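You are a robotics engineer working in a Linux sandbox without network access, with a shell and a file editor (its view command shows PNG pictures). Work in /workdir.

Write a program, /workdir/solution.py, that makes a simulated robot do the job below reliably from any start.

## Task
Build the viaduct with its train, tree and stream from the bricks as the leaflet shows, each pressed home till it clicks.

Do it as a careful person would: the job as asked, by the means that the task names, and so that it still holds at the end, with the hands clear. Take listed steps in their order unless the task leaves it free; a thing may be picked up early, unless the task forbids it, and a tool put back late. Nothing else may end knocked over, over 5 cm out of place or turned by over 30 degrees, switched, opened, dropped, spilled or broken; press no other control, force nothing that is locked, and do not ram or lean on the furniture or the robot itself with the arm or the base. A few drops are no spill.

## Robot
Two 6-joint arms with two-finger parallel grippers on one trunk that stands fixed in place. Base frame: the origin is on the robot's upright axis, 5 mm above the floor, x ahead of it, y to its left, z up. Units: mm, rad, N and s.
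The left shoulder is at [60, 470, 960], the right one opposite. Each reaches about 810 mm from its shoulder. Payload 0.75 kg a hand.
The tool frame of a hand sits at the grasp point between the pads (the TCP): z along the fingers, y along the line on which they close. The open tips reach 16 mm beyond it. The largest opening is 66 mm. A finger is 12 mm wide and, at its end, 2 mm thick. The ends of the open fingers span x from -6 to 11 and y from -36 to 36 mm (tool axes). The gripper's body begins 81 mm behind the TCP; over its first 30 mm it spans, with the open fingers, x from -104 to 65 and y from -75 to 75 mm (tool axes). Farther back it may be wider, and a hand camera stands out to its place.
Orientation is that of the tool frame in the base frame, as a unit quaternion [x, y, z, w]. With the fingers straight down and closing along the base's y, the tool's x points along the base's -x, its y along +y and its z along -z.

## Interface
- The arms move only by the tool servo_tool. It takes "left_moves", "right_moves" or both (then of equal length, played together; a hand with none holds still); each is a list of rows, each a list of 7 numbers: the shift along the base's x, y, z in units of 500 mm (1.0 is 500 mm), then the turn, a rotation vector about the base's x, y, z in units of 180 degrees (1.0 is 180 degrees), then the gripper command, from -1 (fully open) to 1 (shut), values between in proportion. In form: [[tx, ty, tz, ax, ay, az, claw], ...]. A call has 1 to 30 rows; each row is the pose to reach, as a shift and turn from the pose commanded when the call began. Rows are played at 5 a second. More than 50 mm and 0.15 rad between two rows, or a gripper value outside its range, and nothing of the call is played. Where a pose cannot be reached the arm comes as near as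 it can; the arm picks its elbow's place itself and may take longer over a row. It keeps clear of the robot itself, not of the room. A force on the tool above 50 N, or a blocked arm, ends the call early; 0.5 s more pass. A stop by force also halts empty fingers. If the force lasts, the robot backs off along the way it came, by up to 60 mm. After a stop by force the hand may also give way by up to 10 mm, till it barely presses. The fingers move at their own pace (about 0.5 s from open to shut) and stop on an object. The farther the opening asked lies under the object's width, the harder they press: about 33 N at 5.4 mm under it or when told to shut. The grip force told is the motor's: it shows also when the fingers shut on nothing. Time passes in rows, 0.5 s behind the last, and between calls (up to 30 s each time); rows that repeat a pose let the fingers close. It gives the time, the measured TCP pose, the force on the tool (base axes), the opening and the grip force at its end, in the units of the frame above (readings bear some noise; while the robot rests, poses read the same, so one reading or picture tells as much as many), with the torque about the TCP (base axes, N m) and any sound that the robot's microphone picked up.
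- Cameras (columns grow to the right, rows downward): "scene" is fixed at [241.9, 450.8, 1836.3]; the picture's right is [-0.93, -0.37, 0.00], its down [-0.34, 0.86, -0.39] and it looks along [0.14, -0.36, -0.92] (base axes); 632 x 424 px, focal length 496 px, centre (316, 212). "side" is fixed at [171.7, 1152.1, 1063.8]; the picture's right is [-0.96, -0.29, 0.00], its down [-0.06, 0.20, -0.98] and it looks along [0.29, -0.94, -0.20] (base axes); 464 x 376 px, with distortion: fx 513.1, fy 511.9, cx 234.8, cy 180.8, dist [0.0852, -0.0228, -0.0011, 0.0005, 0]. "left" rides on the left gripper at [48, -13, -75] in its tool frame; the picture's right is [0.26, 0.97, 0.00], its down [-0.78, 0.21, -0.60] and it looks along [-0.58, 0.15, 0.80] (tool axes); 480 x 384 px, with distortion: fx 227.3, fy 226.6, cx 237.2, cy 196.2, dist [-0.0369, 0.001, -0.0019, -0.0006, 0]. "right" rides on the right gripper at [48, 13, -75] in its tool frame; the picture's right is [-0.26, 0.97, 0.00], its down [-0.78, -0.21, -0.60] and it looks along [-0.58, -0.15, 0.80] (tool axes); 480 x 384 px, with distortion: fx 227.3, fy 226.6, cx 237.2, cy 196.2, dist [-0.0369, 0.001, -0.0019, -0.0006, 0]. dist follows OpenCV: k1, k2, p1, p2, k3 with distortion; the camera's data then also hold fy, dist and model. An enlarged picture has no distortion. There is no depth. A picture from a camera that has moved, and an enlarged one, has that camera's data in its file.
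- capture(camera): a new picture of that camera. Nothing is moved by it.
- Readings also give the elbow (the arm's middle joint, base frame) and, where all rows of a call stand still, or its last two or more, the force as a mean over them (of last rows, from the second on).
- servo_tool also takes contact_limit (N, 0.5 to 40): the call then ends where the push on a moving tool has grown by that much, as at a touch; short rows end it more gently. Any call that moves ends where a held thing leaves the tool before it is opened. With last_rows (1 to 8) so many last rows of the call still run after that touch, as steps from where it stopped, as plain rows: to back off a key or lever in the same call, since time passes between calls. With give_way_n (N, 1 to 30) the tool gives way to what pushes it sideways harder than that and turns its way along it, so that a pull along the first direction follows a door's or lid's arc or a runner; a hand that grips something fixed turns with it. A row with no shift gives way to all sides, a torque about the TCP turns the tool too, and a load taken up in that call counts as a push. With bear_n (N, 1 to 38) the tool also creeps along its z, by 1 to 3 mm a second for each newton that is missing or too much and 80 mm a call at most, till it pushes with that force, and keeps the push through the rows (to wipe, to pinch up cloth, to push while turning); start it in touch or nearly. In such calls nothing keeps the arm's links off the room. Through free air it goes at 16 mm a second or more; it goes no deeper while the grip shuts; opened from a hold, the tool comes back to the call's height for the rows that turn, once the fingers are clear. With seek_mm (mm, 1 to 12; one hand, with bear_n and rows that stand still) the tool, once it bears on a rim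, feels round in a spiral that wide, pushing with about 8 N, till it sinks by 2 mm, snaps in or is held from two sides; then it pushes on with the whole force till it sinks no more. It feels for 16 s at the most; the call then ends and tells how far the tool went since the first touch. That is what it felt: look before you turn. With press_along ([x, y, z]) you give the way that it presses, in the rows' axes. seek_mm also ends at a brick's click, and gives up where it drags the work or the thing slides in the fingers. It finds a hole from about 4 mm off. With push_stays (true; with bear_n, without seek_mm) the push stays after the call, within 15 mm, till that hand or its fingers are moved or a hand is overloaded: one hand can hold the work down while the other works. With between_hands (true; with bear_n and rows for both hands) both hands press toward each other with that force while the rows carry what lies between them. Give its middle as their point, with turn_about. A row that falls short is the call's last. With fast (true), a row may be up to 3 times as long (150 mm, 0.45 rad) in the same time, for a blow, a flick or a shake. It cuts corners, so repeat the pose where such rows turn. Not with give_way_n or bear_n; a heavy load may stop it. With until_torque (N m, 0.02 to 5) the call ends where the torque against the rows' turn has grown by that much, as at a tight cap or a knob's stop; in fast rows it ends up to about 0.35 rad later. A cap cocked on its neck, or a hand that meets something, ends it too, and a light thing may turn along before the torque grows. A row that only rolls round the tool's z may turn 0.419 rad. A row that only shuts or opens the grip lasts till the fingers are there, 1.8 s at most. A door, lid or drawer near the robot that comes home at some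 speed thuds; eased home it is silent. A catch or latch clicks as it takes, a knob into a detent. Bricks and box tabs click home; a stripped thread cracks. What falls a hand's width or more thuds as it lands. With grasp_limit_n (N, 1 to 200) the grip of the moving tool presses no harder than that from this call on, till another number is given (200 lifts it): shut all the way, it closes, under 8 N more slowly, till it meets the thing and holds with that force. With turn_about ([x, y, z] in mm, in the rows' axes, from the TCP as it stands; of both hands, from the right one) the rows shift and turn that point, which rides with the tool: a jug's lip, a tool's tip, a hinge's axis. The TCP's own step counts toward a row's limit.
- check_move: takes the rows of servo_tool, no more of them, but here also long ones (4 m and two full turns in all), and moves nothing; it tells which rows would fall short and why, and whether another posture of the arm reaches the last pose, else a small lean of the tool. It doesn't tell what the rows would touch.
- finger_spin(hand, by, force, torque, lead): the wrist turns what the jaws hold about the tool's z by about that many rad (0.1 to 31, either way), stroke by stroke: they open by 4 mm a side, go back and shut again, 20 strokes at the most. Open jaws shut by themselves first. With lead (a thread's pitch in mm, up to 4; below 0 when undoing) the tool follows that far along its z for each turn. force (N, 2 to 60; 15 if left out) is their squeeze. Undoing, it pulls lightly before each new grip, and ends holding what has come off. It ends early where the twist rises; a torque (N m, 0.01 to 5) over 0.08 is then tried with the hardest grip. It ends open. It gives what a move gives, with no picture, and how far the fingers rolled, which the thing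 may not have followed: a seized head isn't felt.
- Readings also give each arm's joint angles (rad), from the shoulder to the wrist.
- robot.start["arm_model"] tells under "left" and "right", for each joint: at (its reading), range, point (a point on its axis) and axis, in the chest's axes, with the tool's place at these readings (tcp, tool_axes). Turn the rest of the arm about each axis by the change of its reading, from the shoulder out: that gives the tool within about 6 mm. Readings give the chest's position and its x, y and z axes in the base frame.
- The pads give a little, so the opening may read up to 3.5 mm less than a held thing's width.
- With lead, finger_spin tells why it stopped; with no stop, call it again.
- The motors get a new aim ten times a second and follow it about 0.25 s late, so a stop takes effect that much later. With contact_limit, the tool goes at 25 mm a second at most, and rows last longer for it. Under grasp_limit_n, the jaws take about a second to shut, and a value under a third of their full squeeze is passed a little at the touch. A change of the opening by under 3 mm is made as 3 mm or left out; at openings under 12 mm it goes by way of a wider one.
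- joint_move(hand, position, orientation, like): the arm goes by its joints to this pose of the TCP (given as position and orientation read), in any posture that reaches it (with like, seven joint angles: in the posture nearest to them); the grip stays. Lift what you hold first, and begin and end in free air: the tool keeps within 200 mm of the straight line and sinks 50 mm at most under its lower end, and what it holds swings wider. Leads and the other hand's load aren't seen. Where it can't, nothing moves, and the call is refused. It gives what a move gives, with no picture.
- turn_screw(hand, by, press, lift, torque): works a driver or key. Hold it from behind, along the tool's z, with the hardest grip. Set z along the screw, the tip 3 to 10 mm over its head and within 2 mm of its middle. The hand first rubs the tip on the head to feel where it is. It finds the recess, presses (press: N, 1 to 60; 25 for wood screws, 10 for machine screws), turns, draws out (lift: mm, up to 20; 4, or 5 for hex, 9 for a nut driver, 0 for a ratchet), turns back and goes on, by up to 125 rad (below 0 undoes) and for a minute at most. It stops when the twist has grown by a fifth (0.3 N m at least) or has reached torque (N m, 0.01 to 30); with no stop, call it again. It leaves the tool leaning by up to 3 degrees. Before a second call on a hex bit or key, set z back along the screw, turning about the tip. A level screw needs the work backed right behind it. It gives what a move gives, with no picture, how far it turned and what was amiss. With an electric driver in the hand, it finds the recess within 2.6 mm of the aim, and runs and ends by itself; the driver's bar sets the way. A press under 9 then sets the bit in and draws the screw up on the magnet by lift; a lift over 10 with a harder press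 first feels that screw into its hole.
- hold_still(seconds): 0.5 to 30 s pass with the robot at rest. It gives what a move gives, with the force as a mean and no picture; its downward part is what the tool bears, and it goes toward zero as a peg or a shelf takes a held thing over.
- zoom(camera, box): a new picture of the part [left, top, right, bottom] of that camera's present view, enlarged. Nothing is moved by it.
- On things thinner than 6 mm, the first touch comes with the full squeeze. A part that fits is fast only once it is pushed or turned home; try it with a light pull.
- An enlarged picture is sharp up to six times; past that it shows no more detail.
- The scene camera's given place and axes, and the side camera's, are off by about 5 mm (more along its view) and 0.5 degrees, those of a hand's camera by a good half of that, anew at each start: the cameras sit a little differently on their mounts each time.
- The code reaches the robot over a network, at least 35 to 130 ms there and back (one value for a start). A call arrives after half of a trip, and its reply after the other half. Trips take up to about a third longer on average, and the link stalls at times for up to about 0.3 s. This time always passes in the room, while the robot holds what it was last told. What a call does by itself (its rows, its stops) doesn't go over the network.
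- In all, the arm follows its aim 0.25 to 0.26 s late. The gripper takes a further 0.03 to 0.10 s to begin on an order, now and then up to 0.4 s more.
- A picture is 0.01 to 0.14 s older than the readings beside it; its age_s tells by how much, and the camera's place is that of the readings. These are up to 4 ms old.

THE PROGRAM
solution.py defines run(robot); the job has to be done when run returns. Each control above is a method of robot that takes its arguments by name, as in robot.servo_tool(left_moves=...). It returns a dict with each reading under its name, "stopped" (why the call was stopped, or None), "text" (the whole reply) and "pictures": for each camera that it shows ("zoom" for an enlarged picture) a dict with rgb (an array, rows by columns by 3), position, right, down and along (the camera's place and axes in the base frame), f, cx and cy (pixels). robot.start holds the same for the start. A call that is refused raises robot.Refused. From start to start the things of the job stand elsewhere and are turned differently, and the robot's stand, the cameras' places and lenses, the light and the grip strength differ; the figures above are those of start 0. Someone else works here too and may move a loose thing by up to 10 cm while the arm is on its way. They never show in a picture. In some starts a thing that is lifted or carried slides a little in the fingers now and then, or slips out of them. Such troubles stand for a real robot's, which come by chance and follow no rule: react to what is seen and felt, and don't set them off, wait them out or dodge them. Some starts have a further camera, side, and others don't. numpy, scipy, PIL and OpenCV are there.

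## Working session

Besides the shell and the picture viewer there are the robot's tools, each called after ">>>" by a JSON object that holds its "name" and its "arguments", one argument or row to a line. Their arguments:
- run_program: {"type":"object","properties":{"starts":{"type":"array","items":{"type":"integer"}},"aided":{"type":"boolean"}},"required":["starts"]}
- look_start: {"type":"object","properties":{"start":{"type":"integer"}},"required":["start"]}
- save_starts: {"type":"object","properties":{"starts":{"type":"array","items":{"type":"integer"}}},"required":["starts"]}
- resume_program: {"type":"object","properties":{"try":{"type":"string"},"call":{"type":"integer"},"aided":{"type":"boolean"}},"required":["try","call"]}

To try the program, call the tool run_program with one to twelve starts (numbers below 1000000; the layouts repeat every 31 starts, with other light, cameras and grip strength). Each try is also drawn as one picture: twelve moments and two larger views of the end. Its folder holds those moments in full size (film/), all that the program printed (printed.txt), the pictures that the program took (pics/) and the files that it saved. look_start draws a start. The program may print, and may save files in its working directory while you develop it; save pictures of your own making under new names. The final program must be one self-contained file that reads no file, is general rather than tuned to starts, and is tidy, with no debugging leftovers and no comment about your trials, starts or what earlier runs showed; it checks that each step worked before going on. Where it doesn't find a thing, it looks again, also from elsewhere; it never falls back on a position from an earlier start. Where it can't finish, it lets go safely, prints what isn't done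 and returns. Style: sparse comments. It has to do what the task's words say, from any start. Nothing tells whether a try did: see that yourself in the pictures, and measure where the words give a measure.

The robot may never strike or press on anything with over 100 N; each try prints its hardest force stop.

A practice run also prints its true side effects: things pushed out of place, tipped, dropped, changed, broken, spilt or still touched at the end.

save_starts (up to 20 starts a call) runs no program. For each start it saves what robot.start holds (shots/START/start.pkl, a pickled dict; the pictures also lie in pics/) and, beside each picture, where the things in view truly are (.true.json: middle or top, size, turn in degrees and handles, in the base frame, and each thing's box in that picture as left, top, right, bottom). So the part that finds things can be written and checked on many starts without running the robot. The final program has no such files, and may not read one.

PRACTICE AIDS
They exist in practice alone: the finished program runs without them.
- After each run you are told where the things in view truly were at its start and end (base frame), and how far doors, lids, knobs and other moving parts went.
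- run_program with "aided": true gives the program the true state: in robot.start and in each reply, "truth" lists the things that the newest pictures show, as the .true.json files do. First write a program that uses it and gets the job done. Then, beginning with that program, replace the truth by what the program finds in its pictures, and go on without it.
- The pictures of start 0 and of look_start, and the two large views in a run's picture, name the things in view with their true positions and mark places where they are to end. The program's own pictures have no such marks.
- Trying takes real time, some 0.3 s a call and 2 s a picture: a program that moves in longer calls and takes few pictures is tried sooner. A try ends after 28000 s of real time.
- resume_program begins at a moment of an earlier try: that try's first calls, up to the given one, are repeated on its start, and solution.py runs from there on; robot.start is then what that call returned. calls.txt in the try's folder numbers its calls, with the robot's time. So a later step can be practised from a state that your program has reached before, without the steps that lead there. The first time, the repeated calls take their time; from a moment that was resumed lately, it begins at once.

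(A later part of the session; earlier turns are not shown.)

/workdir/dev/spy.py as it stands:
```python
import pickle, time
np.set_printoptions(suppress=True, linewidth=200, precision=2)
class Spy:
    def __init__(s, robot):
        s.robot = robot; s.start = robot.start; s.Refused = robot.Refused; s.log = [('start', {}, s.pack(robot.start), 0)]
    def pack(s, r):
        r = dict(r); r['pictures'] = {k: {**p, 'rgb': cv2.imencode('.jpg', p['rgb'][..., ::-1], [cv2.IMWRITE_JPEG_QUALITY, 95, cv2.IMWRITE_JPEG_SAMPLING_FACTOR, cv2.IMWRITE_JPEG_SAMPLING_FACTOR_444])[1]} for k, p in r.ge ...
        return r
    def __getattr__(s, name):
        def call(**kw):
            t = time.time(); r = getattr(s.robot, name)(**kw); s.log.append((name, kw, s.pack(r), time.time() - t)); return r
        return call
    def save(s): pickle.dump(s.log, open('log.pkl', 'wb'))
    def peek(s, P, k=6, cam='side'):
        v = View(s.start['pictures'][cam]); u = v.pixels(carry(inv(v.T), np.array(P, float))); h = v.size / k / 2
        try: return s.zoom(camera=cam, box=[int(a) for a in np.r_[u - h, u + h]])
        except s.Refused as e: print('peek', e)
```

>>> {"name": "run_program", "arguments": {
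  "starts": [90,91,92,93,94,95],
  "aided": true
}}

```text
start 90: the program ran to its end; ended at 979 s after 839 calls; force stops 0; side effects: none; picture: runs/026_start90/film.png
truly, at the start (base frame, mm): green base plate middle [360.0, 62.0, 739.0], turned 86.0 degrees; beige two-by-two brick middle [578.0, 336.0, 746.0], turned 144.0 degrees; beige two-by-two brick middle [562.0, -81.0, 746.0], turned 76.0 degrees; beige two-by-two brick middle [433.0, -250.0, 746.0], turned -168.0 degrees; grey two-by-two brick middle [456.0, 71.0, 746.0], turned 171.0 degrees; grey two-by-two brick middle [473.0, -68.0, 746.0], turned 158.0 degrees; grey two-by-two brick middle [592.0, 137.0, 746.0], turned -3.0 degrees; beige two-by-six arch brick middle [351.0, -193.0, 746.0], turned -94.0 degrees; beige two-by-six arch brick middle [266.0, -176.0, 746.0], turned 72.0 degrees; dark grey two-by-four building plate middle [581.0, 210.0, 739.0], turned 34.0 degrees; dark grey two-by-four building plate middle [378.0, 343.0, 739.0], turned 53.0 degrees; dark grey two-by-four building plate middle [478.0, 214.0, 739.0], turned -60.0 degrees; black two-by-four brick middle [512.0, -234.0, 746.0], turned -59.0 degrees; yellow two-by-three brick middle [303.0, 345.0, 746.0], turned -100.0 degrees; red two-by-two brick middle [534.0, -161.0, 746.0], turned -159.0 degrees; red two-by-two sloped brick middle [461.0, 313.0, 746.0], turned -146.0 degrees
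truly, at the end (base frame, mm): green base plate middle [367.0, 88.0, 739.0], turned 85.0 degrees; beige two-by-two brick middle [391.0, 183.0, 752.0], turned 85.0 degrees; beige two-by-two brick middle [375.0, -9.0, 752.0], turned 85.0 degrees; beige two-by-two brick middle [383.0, 87.0, 752.0], turned 175.0 degrees; grey two-by-two brick middle [383.0, 87.0, 771.0], turned 175.0 degrees; grey two-by-two brick middle [375.0, -9.0, 771.0], turned 175.0 degrees; grey two-by-two brick middle [391.0, 183.0, 771.0], turned -95.0 degrees; beige two-by-six arch brick middle [387.0, 135.0, 791.0], turned -95.0 degrees; beige two-by-six arch brick middle [432.0, -22.0, 746.0], turned 90.0 degrees; dark grey two-by-four building plate middle [581.0, 210.0, 739.0], turned 34.0 degrees; dark grey two-by-four building plate middle [378.0, 343.0, 739.0], turned 53.0 degrees; dark grey two-by-four building plate middle [478.0, 214.0, 739.0], turned -60.0 degrees; black two-by-four brick middle [512.0, -234.0, 746.0], turned -59.0 degrees; yellow two-by-three brick middle [418.0, 265.0, 746.0], turned 180.0 degrees; red two-by-two brick middle [534.0, -161.0, 746.0], turned -159.0 degrees; red two-by-two sloped brick middle [461.0, 313.0, 746.0], turned -146.0 degrees
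While setting the beige brick in place: the base plate is not where it was. Looking again.
While setting the grey brick in place: DROP 60. Looking again.
While setting the arch in place: DROP 85. Looking again.
Not finished: setting the arch in place failed. Still to add: arch, deck plate, deck plate, deck plate, yellow brick, black brick, red brick, red slope, white plate, blue plate, brown round brick, lime round brick.

start 91: the program ran to its end; ended at 189 s after 202 calls; force stops 0; side effects: none; picture: runs/026_start91/film.png
truly, at the start (base frame, mm): green base plate middle [387.0, 40.0, 758.0], turned 77.0 degrees; beige two-by-two brick middle [516.0, 244.0, 764.0], turned -158.0 degrees; beige two-by-two brick middle [351.0, -193.0, 764.0], turned -130.0 degrees; beige two-by-two brick middle [333.0, 152.0, 764.0], turned -105.0 degrees; grey two-by-two brick middle [615.0, 69.0, 764.0], turned -95.0 degrees; grey two-by-two brick middle [360.0, -124.0, 764.0], turned 73.0 degrees; grey two-by-two brick middle [643.0, 132.0, 764.0], turned 40.0 degrees; beige two-by-six arch brick middle [582.0, -145.0, 764.0], turned -116.0 degrees; beige two-by-six arch brick middle [292.0, -135.0, 764.0], turned -105.0 degrees; dark grey two-by-four building plate middle [382.0, 249.0, 758.0], turned -161.0 degrees; dark grey two-by-four building plate middle [510.0, 329.0, 758.0], turned 106.0 degrees; dark grey two-by-four building plate middle [595.0, 257.0, 758.0], turned 160.0 degrees; black two-by-four brick middle [470.0, -188.0, 764.0], turned 79.0 degrees; yellow two-by-three brick middle [465.0, 176.0, 764.0], turned -10.0 degrees; red two-by-two brick middle [507.0, -291.0, 764.0], turned 163.0 degrees; red two-by-two sloped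 brick middle [640.0, 312.0, 764.0], turned 16.0 degrees
truly, at the end (base frame, mm): green base plate middle [385.0, 41.0, 758.0], turned 76.0 degrees; beige two-by-two brick middle [450.0, 154.0, 768.0], turned 166.0 degrees; beige two-by-two brick middle [400.0, 37.0, 771.0], turned -14.0 degrees; beige two-by-two brick middle [424.0, 130.0, 771.0], turned -14.0 degrees; grey two-by-two brick middle [615.0, 69.0, 764.0], turned -95.0 degrees; grey two-by-two brick middle [360.0, -124.0, 764.0], turned 73.0 degrees; grey two-by-two brick middle [643.0, 132.0, 764.0], turned 40.0 degrees; beige two-by-six arch brick middle [582.0, -145.0, 764.0], turned -116.0 degrees; beige two-by-six arch brick middle [292.0, -135.0, 764.0], turned -105.0 degrees; dark grey two-by-four building plate middle [382.0, 249.0, 758.0], turned -161.0 degrees; dark grey two-by-four building plate middle [510.0, 329.0, 758.0], turned 106.0 degrees; dark grey two-by-four building plate middle [595.0, 257.0, 758.0], turned 160.0 degrees; black two-by-four brick middle [470.0, -188.0, 764.0], turned 79.0 degrees; yellow two-by-three brick middle [465.0, 179.0, 764.0], turned -14.0 degrees; red two-by-two brick middle [507.0, -291.0, 764.0], turned 163.0 degrees; red two-by-two sloped brick middle [640.0, 312.0, 764.0], turned 16.0 degrees
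While setting the beige brick in place: DROP 41. Looking again.
While setting the beige brick in place: none is seen within reach. Looking again.
While setting the beige brick in place: none is seen within reach. Looking again.
EXC t_moves(self.site, self.hands)), None)
  File "solution.py", line 1882, in next_moves
    if _NONE[0]>2: raise RuntimeError('stuck')
                   ^^^^^^^^^^^^^^^^^^^^^^^^^^^
RuntimeError: stuck

start 92: the program ran to its end; ended at 1012 s after 872 calls; force stops 0; side effects: none; picture: runs/026_start92/film.png
truly, at the start (base frame, mm): green base plate middle [365.0, 285.0, 745.0], turned 106.0 degrees; beige two-by-two brick middle [388.0, 502.0, 752.0], turned 107.0 degrees; beige two-by-two brick middle [603.0, 212.0, 752.0], turned 114.0 degrees; beige two-by-two brick middle [471.0, 36.0, 752.0], turned -101.0 degrees; grey two-by-two brick middle [518.0, 315.0, 752.0], turned -93.0 degrees; grey two-by-two brick middle [292.0, 231.0, 752.0], turned -164.0 degrees; grey two-by-two brick middle [587.0, 328.0, 752.0], turned 159.0 degrees; beige two-by-six arch brick middle [622.0, 105.0, 752.0], turned 94.0 degrees; beige two-by-six arch brick middle [391.0, -22.0, 752.0], turned 24.0 degrees; dark grey two-by-four building plate middle [308.0, 552.0, 745.0], turned 129.0 degrees; dark grey two-by-four building plate middle [272.0, 453.0, 745.0], turned -58.0 degrees; dark grey two-by-four building plate middle [478.0, 534.0, 745.0], turned -48.0 degrees; black two-by-four brick middle [532.0, 78.0, 752.0], turned -83.0 degrees; yellow two-by-three brick middle [249.0, 553.0, 752.0], turned -72.0 degrees; red two-by-two brick middle [538.0, -4.0, 752.0], turned -109.0 degrees; red two-by-two sloped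 brick middle [391.0, 616.0, 752.0], turned -25.0 degrees
truly, at the end (base frame, mm): green base plate middle [340.0, 265.0, 745.0], turned 106.0 degrees; beige two-by-two brick middle [351.0, 168.0, 758.0], turned 106.0 degrees; beige two-by-two brick middle [298.0, 353.0, 758.0], turned -74.0 degrees; beige two-by-two brick middle [324.0, 260.0, 758.0], turned 16.0 degrees; grey two-by-two brick middle [351.0, 168.0, 777.0], turned 106.0 degrees; grey two-by-two brick middle [324.0, 260.0, 777.0], turned -74.0 degrees; grey two-by-two brick middle [298.0, 352.0, 778.0], turned 16.0 degrees; beige two-by-six arch brick middle [462.0, 176.0, 752.0], turned -90.0 degrees; beige two-by-six arch brick middle [338.0, 214.0, 797.0], turned -74.0 degrees; dark grey two-by-four building plate middle [308.0, 552.0, 745.0], turned 129.0 degrees; dark grey two-by-four building plate middle [272.0, 453.0, 745.0], turned -58.0 degrees; dark grey two-by-four building plate middle [478.0, 534.0, 745.0], turned -48.0 degrees; black two-by-four brick middle [532.0, 78.0, 752.0], turned -83.0 degrees; yellow two-by-three brick middle [249.0, 553.0, 752.0], turned -72.0 degrees; red two-by-two brick middle [539.0, -4.0, 752.0], turned -109.0 degrees; red two-by-two sloped brick middle [391.0, 616.0, 752.0], turned -25.0 degrees
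While setting the grey brick in place: DROP 57. Looking again.
While setting the grey brick in place: the fingers did not get hold of it. Looking again.
While setting the arch in place: DROP 78. Looking again.
Not finished: setting the arch in place failed. Still to add: arch, deck plate, deck plate, deck plate, yellow brick, black brick, red brick, red slope, white plate, blue plate, brown round brick, lime round brick.

start 93: the program ran to its end; ended at 722 s after 620 calls; force stops 0; side effects: none; picture: runs/026_start93/film.png
truly, at the start (base frame, mm): green base plate middle [434.0, 136.0, 743.0], turned 77.0 degrees; beige two-by-two brick middle [597.0, 312.0, 749.0], turned 100.0 degrees; beige two-by-two brick middle [429.0, -200.0, 749.0], turned 90.0 degrees; beige two-by-two brick middle [476.0, -87.0, 749.0], turned 86.0 degrees; grey two-by-two brick middle [569.0, 158.0, 749.0], turned 171.0 degrees; grey two-by-two brick middle [355.0, -3.0, 749.0], turned 140.0 degrees; grey two-by-two brick middle [585.0, 231.0, 749.0], turned -155.0 degrees; beige two-by-six arch brick middle [388.0, -116.0, 749.0], turned -102.0 degrees; beige two-by-six arch brick middle [318.0, -115.0, 749.0], turned 96.0 degrees; dark grey two-by-four building plate middle [600.0, 404.0, 743.0], turned 177.0 degrees; dark grey two-by-four building plate middle [703.0, 320.0, 743.0], turned 169.0 degrees; dark grey two-by-four building plate middle [696.0, 257.0, 743.0], turned -16.0 degrees; black two-by-four brick middle [586.0, -183.0, 749.0], turned 53.0 degrees; yellow two-by-three brick middle [458.0, 427.0, 749.0], turned -101.0 degrees; red two-by-two brick middle [471.0, -149.0, 749.0], turned -41.0 degrees; red two-by-two sloped brick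 middle [696.0, 373.0, 749.0], turned -112.0 degrees
truly, at the end (base frame, mm): green base plate middle [425.0, 136.0, 743.0], turned 75.0 degrees; beige two-by-two brick middle [465.0, 225.0, 756.0], turned -105.0 degrees; beige two-by-two brick middle [441.0, 132.0, 756.0], turned 75.0 degrees; beige two-by-two brick middle [417.0, 39.0, 756.0], turned 75.0 degrees; grey two-by-two brick middle [417.0, 39.0, 775.0], turned 166.0 degrees; grey two-by-two brick middle [465.0, 225.0, 775.0], turned 165.0 degrees; grey two-by-two brick middle [441.0, 132.0, 775.0], turned -14.0 degrees; beige two-by-six arch brick middle [429.0, 86.0, 794.0], turned -104.0 degrees; beige two-by-six arch brick middle [453.0, 179.0, 794.0], turned 76.0 degrees; dark grey two-by-four building plate middle [457.0, 194.0, 807.0], turned 76.0 degrees; dark grey two-by-four building plate middle [425.0, 70.0, 807.0], turned 76.0 degrees; dark grey two-by-four building plate middle [441.0, 132.0, 807.0], turned -104.0 degrees; black two-by-four brick middle [374.0, 67.0, 757.0], turned 75.0 degrees; yellow two-by-three brick middle [455.0, 186.0, 820.0], turned -104.0 degrees; red two-by-two brick middle [471.0, -149.0, 749.0], turned -41.0 degrees; red two-by-two sloped brick middle [696.0, 373.0, 749.0], turned -112.0 degrees
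While setting the beige brick in place: DROP 41. Looking again.
While setting the grey brick in place: DROP 62. Looking again.
While setting the grey brick in place: no studs where the grey brick should be. Looking again.
While setting the deck plate in place: DROP 84. Looking again.
While setting the black brick in place: DROP 104. Looking again.
While setting the black brick in place: the fingers did not get hold of it. Looking again.
While setting the black brick in place: none is seen within reach. Looking again.
While setting the black brick in place: none is seen within reach. Looking again.
EXC t_moves(self.site, self.hands)), None)
  File "solution.py", line 1882, in next_moves
    if _NONE[0]>2: raise RuntimeError('stuck')
                   ^^^^^^^^^^^^^^^^^^^^^^^^^^^
RuntimeError: stuck

start 94: the program ran to its end; ended at 704 s after 601 calls; force stops 0; side effects: none; picture: runs/026_start94/film.png
truly, at the start (base frame, mm): green base plate middle [414.0, 139.0, 740.0], turned 96.0 degrees; beige two-by-two brick middle [625.0, 237.0, 747.0], turned -116.0 degrees; beige two-by-two brick middle [409.0, -155.0, 747.0], turned -166.0 degrees; beige two-by-two brick middle [402.0, -215.0, 747.0], turned -167.0 degrees; grey two-by-two brick middle [565.0, 208.0, 747.0], turned 88.0 degrees; grey two-by-two brick middle [590.0, -204.0, 747.0], turned -141.0 degrees; grey two-by-two brick middle [547.0, -35.0, 747.0], turned 19.0 degrees; beige two-by-six arch brick middle [323.0, -47.0, 747.0], turned -69.0 degrees; beige two-by-six arch brick middle [286.0, -192.0, 747.0], turned 76.0 degrees; dark grey two-by-four building plate middle [505.0, 354.0, 740.0], turned 86.0 degrees; dark grey two-by-four building plate middle [442.0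, 360.0, 740.0], turned -100.0 degrees; dark grey two-by-four building plate middle [559.0, 283.0, 740.0], turned -98.0 degrees; black two-by-four brick middle [606.0, -100.0, 747.0], turned -18.0 degrees; yellow two-by-three brick middle [365.0, 318.0, 747.0], turned 83.0 degrees; red two-by-two brick middle [466.0, -219.0, 747.0], turned -148.0 degrees; red two-by-two sloped brick middle [568.0, 361.0, 747.0], turned 87.0 degrees
truly, at the end (base frame, mm): green base plate middle [423.0, 127.0, 740.0], turned 96.0 degrees; beige two-by-two brick middle [430.0, 224.0, 753.0], turned -174.0 degrees; beige two-by-two brick middle [439.0, 129.0, 753.0], turned 96.0 degrees; beige two-by-two brick middle [449.0, 33.0, 753.0], turned 6.0 degrees; grey two-by-two brick middle [430.0, 224.0, 772.0], turned 6.0 degrees; grey two-by-two brick middle [449.0, 33.0, 772.0], turned -84.0 degrees; grey two-by-two brick middle [439.0, 129.0, 772.0], turned -174.0 degrees; beige two-by-six arch brick middle [434.0, 177.0, 792.0], turned -84.0 degrees; beige two-by-six arch brick middle [444.0, 81.0, 792.0], turned -84.0 degrees; dark grey two-by-four building plate middle [439.0, 129.0, 804.0], turned -84.0 degrees; dark grey two-by-four building plate middle [433.0, 193.0, 804.0], turned 96.0 degrees; dark grey two-by-four building plate middle [497.0, 169.0, 740.0], turned -56.0 degrees; black two-by-four brick middle [605.0, -99.0, 747.0], turned -18.0 degrees; yellow two-by-three brick middle [363.0, 318.0, 747.0], turned 83.0 degrees; red two-by-two brick middle [466.0, -219.0, 747.0], turned -148.0 degrees; red two-by-two sloped brick middle [566.0, 362.0, 747.0], turned 88.0 degrees
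While setting the beige brick in place: DROP 42. Looking again.
While setting the grey brick in place: DROP 59. Looking again.
While setting the deck plate in place: DROP 88. Looking again.
While setting the deck plate in place: none is seen within reach. Looking again.
While setting the deck plate in place: none is seen within reach. Looking again.
EXC t_moves(self.site, self.hands)), None)
  File "solution.py", line 1882, in next_moves
    if _NONE[0]>2: raise RuntimeError('stuck')
                   ^^^^^^^^^^^^^^^^^^^^^^^^^^^
RuntimeError: stuck

start 95: the program ran to its end; ended at 514 s after 507 calls; force stops 0; side effects: none; picture: runs/026_start95/film.png
truly, at the start (base frame, mm): green base plate middle [403.0, 223.0, 751.0], turned 87.0 degrees; beige two-by-two brick middle [515.0, 430.0, 757.0], turned 22.0 degrees; beige two-by-two brick middle [597.0, -97.0, 757.0], turned -46.0 degrees; beige two-by-two brick middle [403.0, -10.0, 757.0], turned 75.0 degrees; grey two-by-two brick middle [610.0, 130.0, 757.0], turned 160.0 degrees; grey two-by-two brick middle [322.0, 266.0, 757.0], turned 13.0 degrees; grey two-by-two brick middle [570.0, 215.0, 757.0], turned 108.0 degrees; beige two-by-six arch brick middle [514.0, -78.0, 757.0], turned -179.0 degrees; beige two-by-six arch brick middle [343.0, 33.0, 757.0], turned -94.0 degrees; dark grey two-by-four building plate middle [627.0, 478.0, 751.0], turned 111.0 degrees; dark grey two-by-four building plate middle [437.0, 503.0, 751.0], turned -97.0 degrees; dark grey two-by-four building plate middle [588.0, 370.0, 751.0], turned 157.0 degrees; black two-by-four brick middle [552.0, 5.0, 757.0], turned -94.0 degrees; yellow two-by-three brick middle [367.0, 546.0, 757.0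], turned -36.0 degrees; red two-by-two brick middle [608.0, 13.0, 757.0], turned 141.0 degrees; red two-by-two sloped brick middle [368.0, 490.0, 757.0], turned 2.0 degrees
truly, at the end (base frame, mm): green base plate middle [403.0, 224.0, 751.0], turned 87.0 degrees; beige two-by-two brick middle [382.0, 129.0, 764.0], turned -93.0 degrees; beige two-by-two brick middle [597.0, -97.0, 757.0], turned -46.0 degrees; beige two-by-two brick middle [381.0, 69.0, 762.0], turned 110.0 degrees; grey two-by-two brick middle [610.0, 130.0, 757.0], turned 160.0 degrees; grey two-by-two brick middle [494.0, 278.0, 757.0], turned -30.0 degrees; grey two-by-two brick middle [570.0, 215.0, 757.0], turned 108.0 degrees; beige two-by-six arch brick middle [514.0, -78.0, 757.0], turned -179.0 degrees; beige two-by-six arch brick middle [342.0, 33.0, 757.0], turned -94.0 degrees; dark grey two-by-four building plate middle [627.0, 478.0, 751.0], turned 111.0 degrees; dark grey two-by-four building plate middle [437.0, 503.0, 751.0], turned -97.0 degrees; dark grey two-by-four building plate middle [588.0, 370.0, 751.0], turned 157.0 degrees; black two-by-four brick middle [552.0, 5.0, 757.0], turned -94.0 degrees; yellow two-by-three brick middle [367.0, 546.0, 757.0], turned -36.0 degrees; red two-by-two brick middle [608.0, 13.0, 757.0], turned 141.0 degrees; red two-by-two sloped brick middle [368.0, 490.0, 757.0], turned 2.0 degrees
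While setting the beige brick in place: DROP 49. Looking again.
While setting the beige brick in place: the fingers did not get hold of it. Looking again.
While setting the beige brick in place: the fingers did not get hold of it. Looking again.
While setting the beige brick in place: the fingers did not get hold of it. Looking again.
While setting the beige brick in place: the fingers did not get hold of it. Looking again.
While setting the beige brick in place: the fingers did not get hold of it. Looking again.
While setting the beige brick in place: the fingers did not get hold of it. Looking again.
While setting the beige brick in place: the fingers did not get hold of it. Looking again.
While setting the beige brick in place: the fingers did not get hold of it. Looking again.
While setting the beige brick in place: the fingers did not get hold of it. Looking again.
While setting the beige brick in place: the fingers did not get hold of it. Looking again.
While setting the beige brick in place: the fingers did not get hold of it. Looking again.
While setting the beige brick in place: the fingers did not get hold of it. Looking again.
While setting the beige brick in place: the fingers did not get hold of it. Looking again.
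While setting the beige brick in place: the fingers did not get hold of it. Looking again.
While setting the beige brick in place: the fingers did not get hold of it. Looking again.
Not finished: setting the beige brick in place failed. Still to add: beige brick, beige brick, grey brick, grey brick, grey brick, arch, arch, deck plate, deck plate, deck plate, yellow brick, black brick, red brick, red slope, white plate, blue plate, brown round brick, lime round brick.
```

```bash
cd /workdir && ls && wc -l src/*.py && cat mk.sh && ls runs* 2>/dev/null | tail -30
```

```text
__pycache__
dev
mk.sh
pics
runs
shots
solution.py
src
start0
  220 src/a_base.py
  194 src/b_vision.py
  264 src/c_arm.py
  347 src/d_survey.py
  167 src/e_sight.py
  219 src/f_plan.py
  354 src/g_build.py
 1765 total
#!/bin/bash
# mk.sh [RUN CALL] : dev build (trace.txt, log.pkl, ck.pkl), optionally resuming; EXTRA=file appends dev code
cd /workdir; cat src/*.py dev/spy.py dev/trace.py > solution.py
if [ -n "$1" ]; then echo "RESUME=('$1',$2)"; else echo "RESUME=None"; fi >> solution.py
[ -n "$EXTRA" ] && cat $EXTRA >> solution.py
python3 -m py_compile solution.py && echo built
022_start82
022_start86
023_start67
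023_start68
023_start73
023_start76
023_start78
023_start80
023_start81
023_start83
023_start84
023_start85
023_start87
023_start89
024_start68
024_start70
024_start76
024_start77
024_start81
024_start84
025_start72
025_start76
025_start78
025_start84
026_start90
026_start91
026_start92
026_start93
026_start94
026_start95
```

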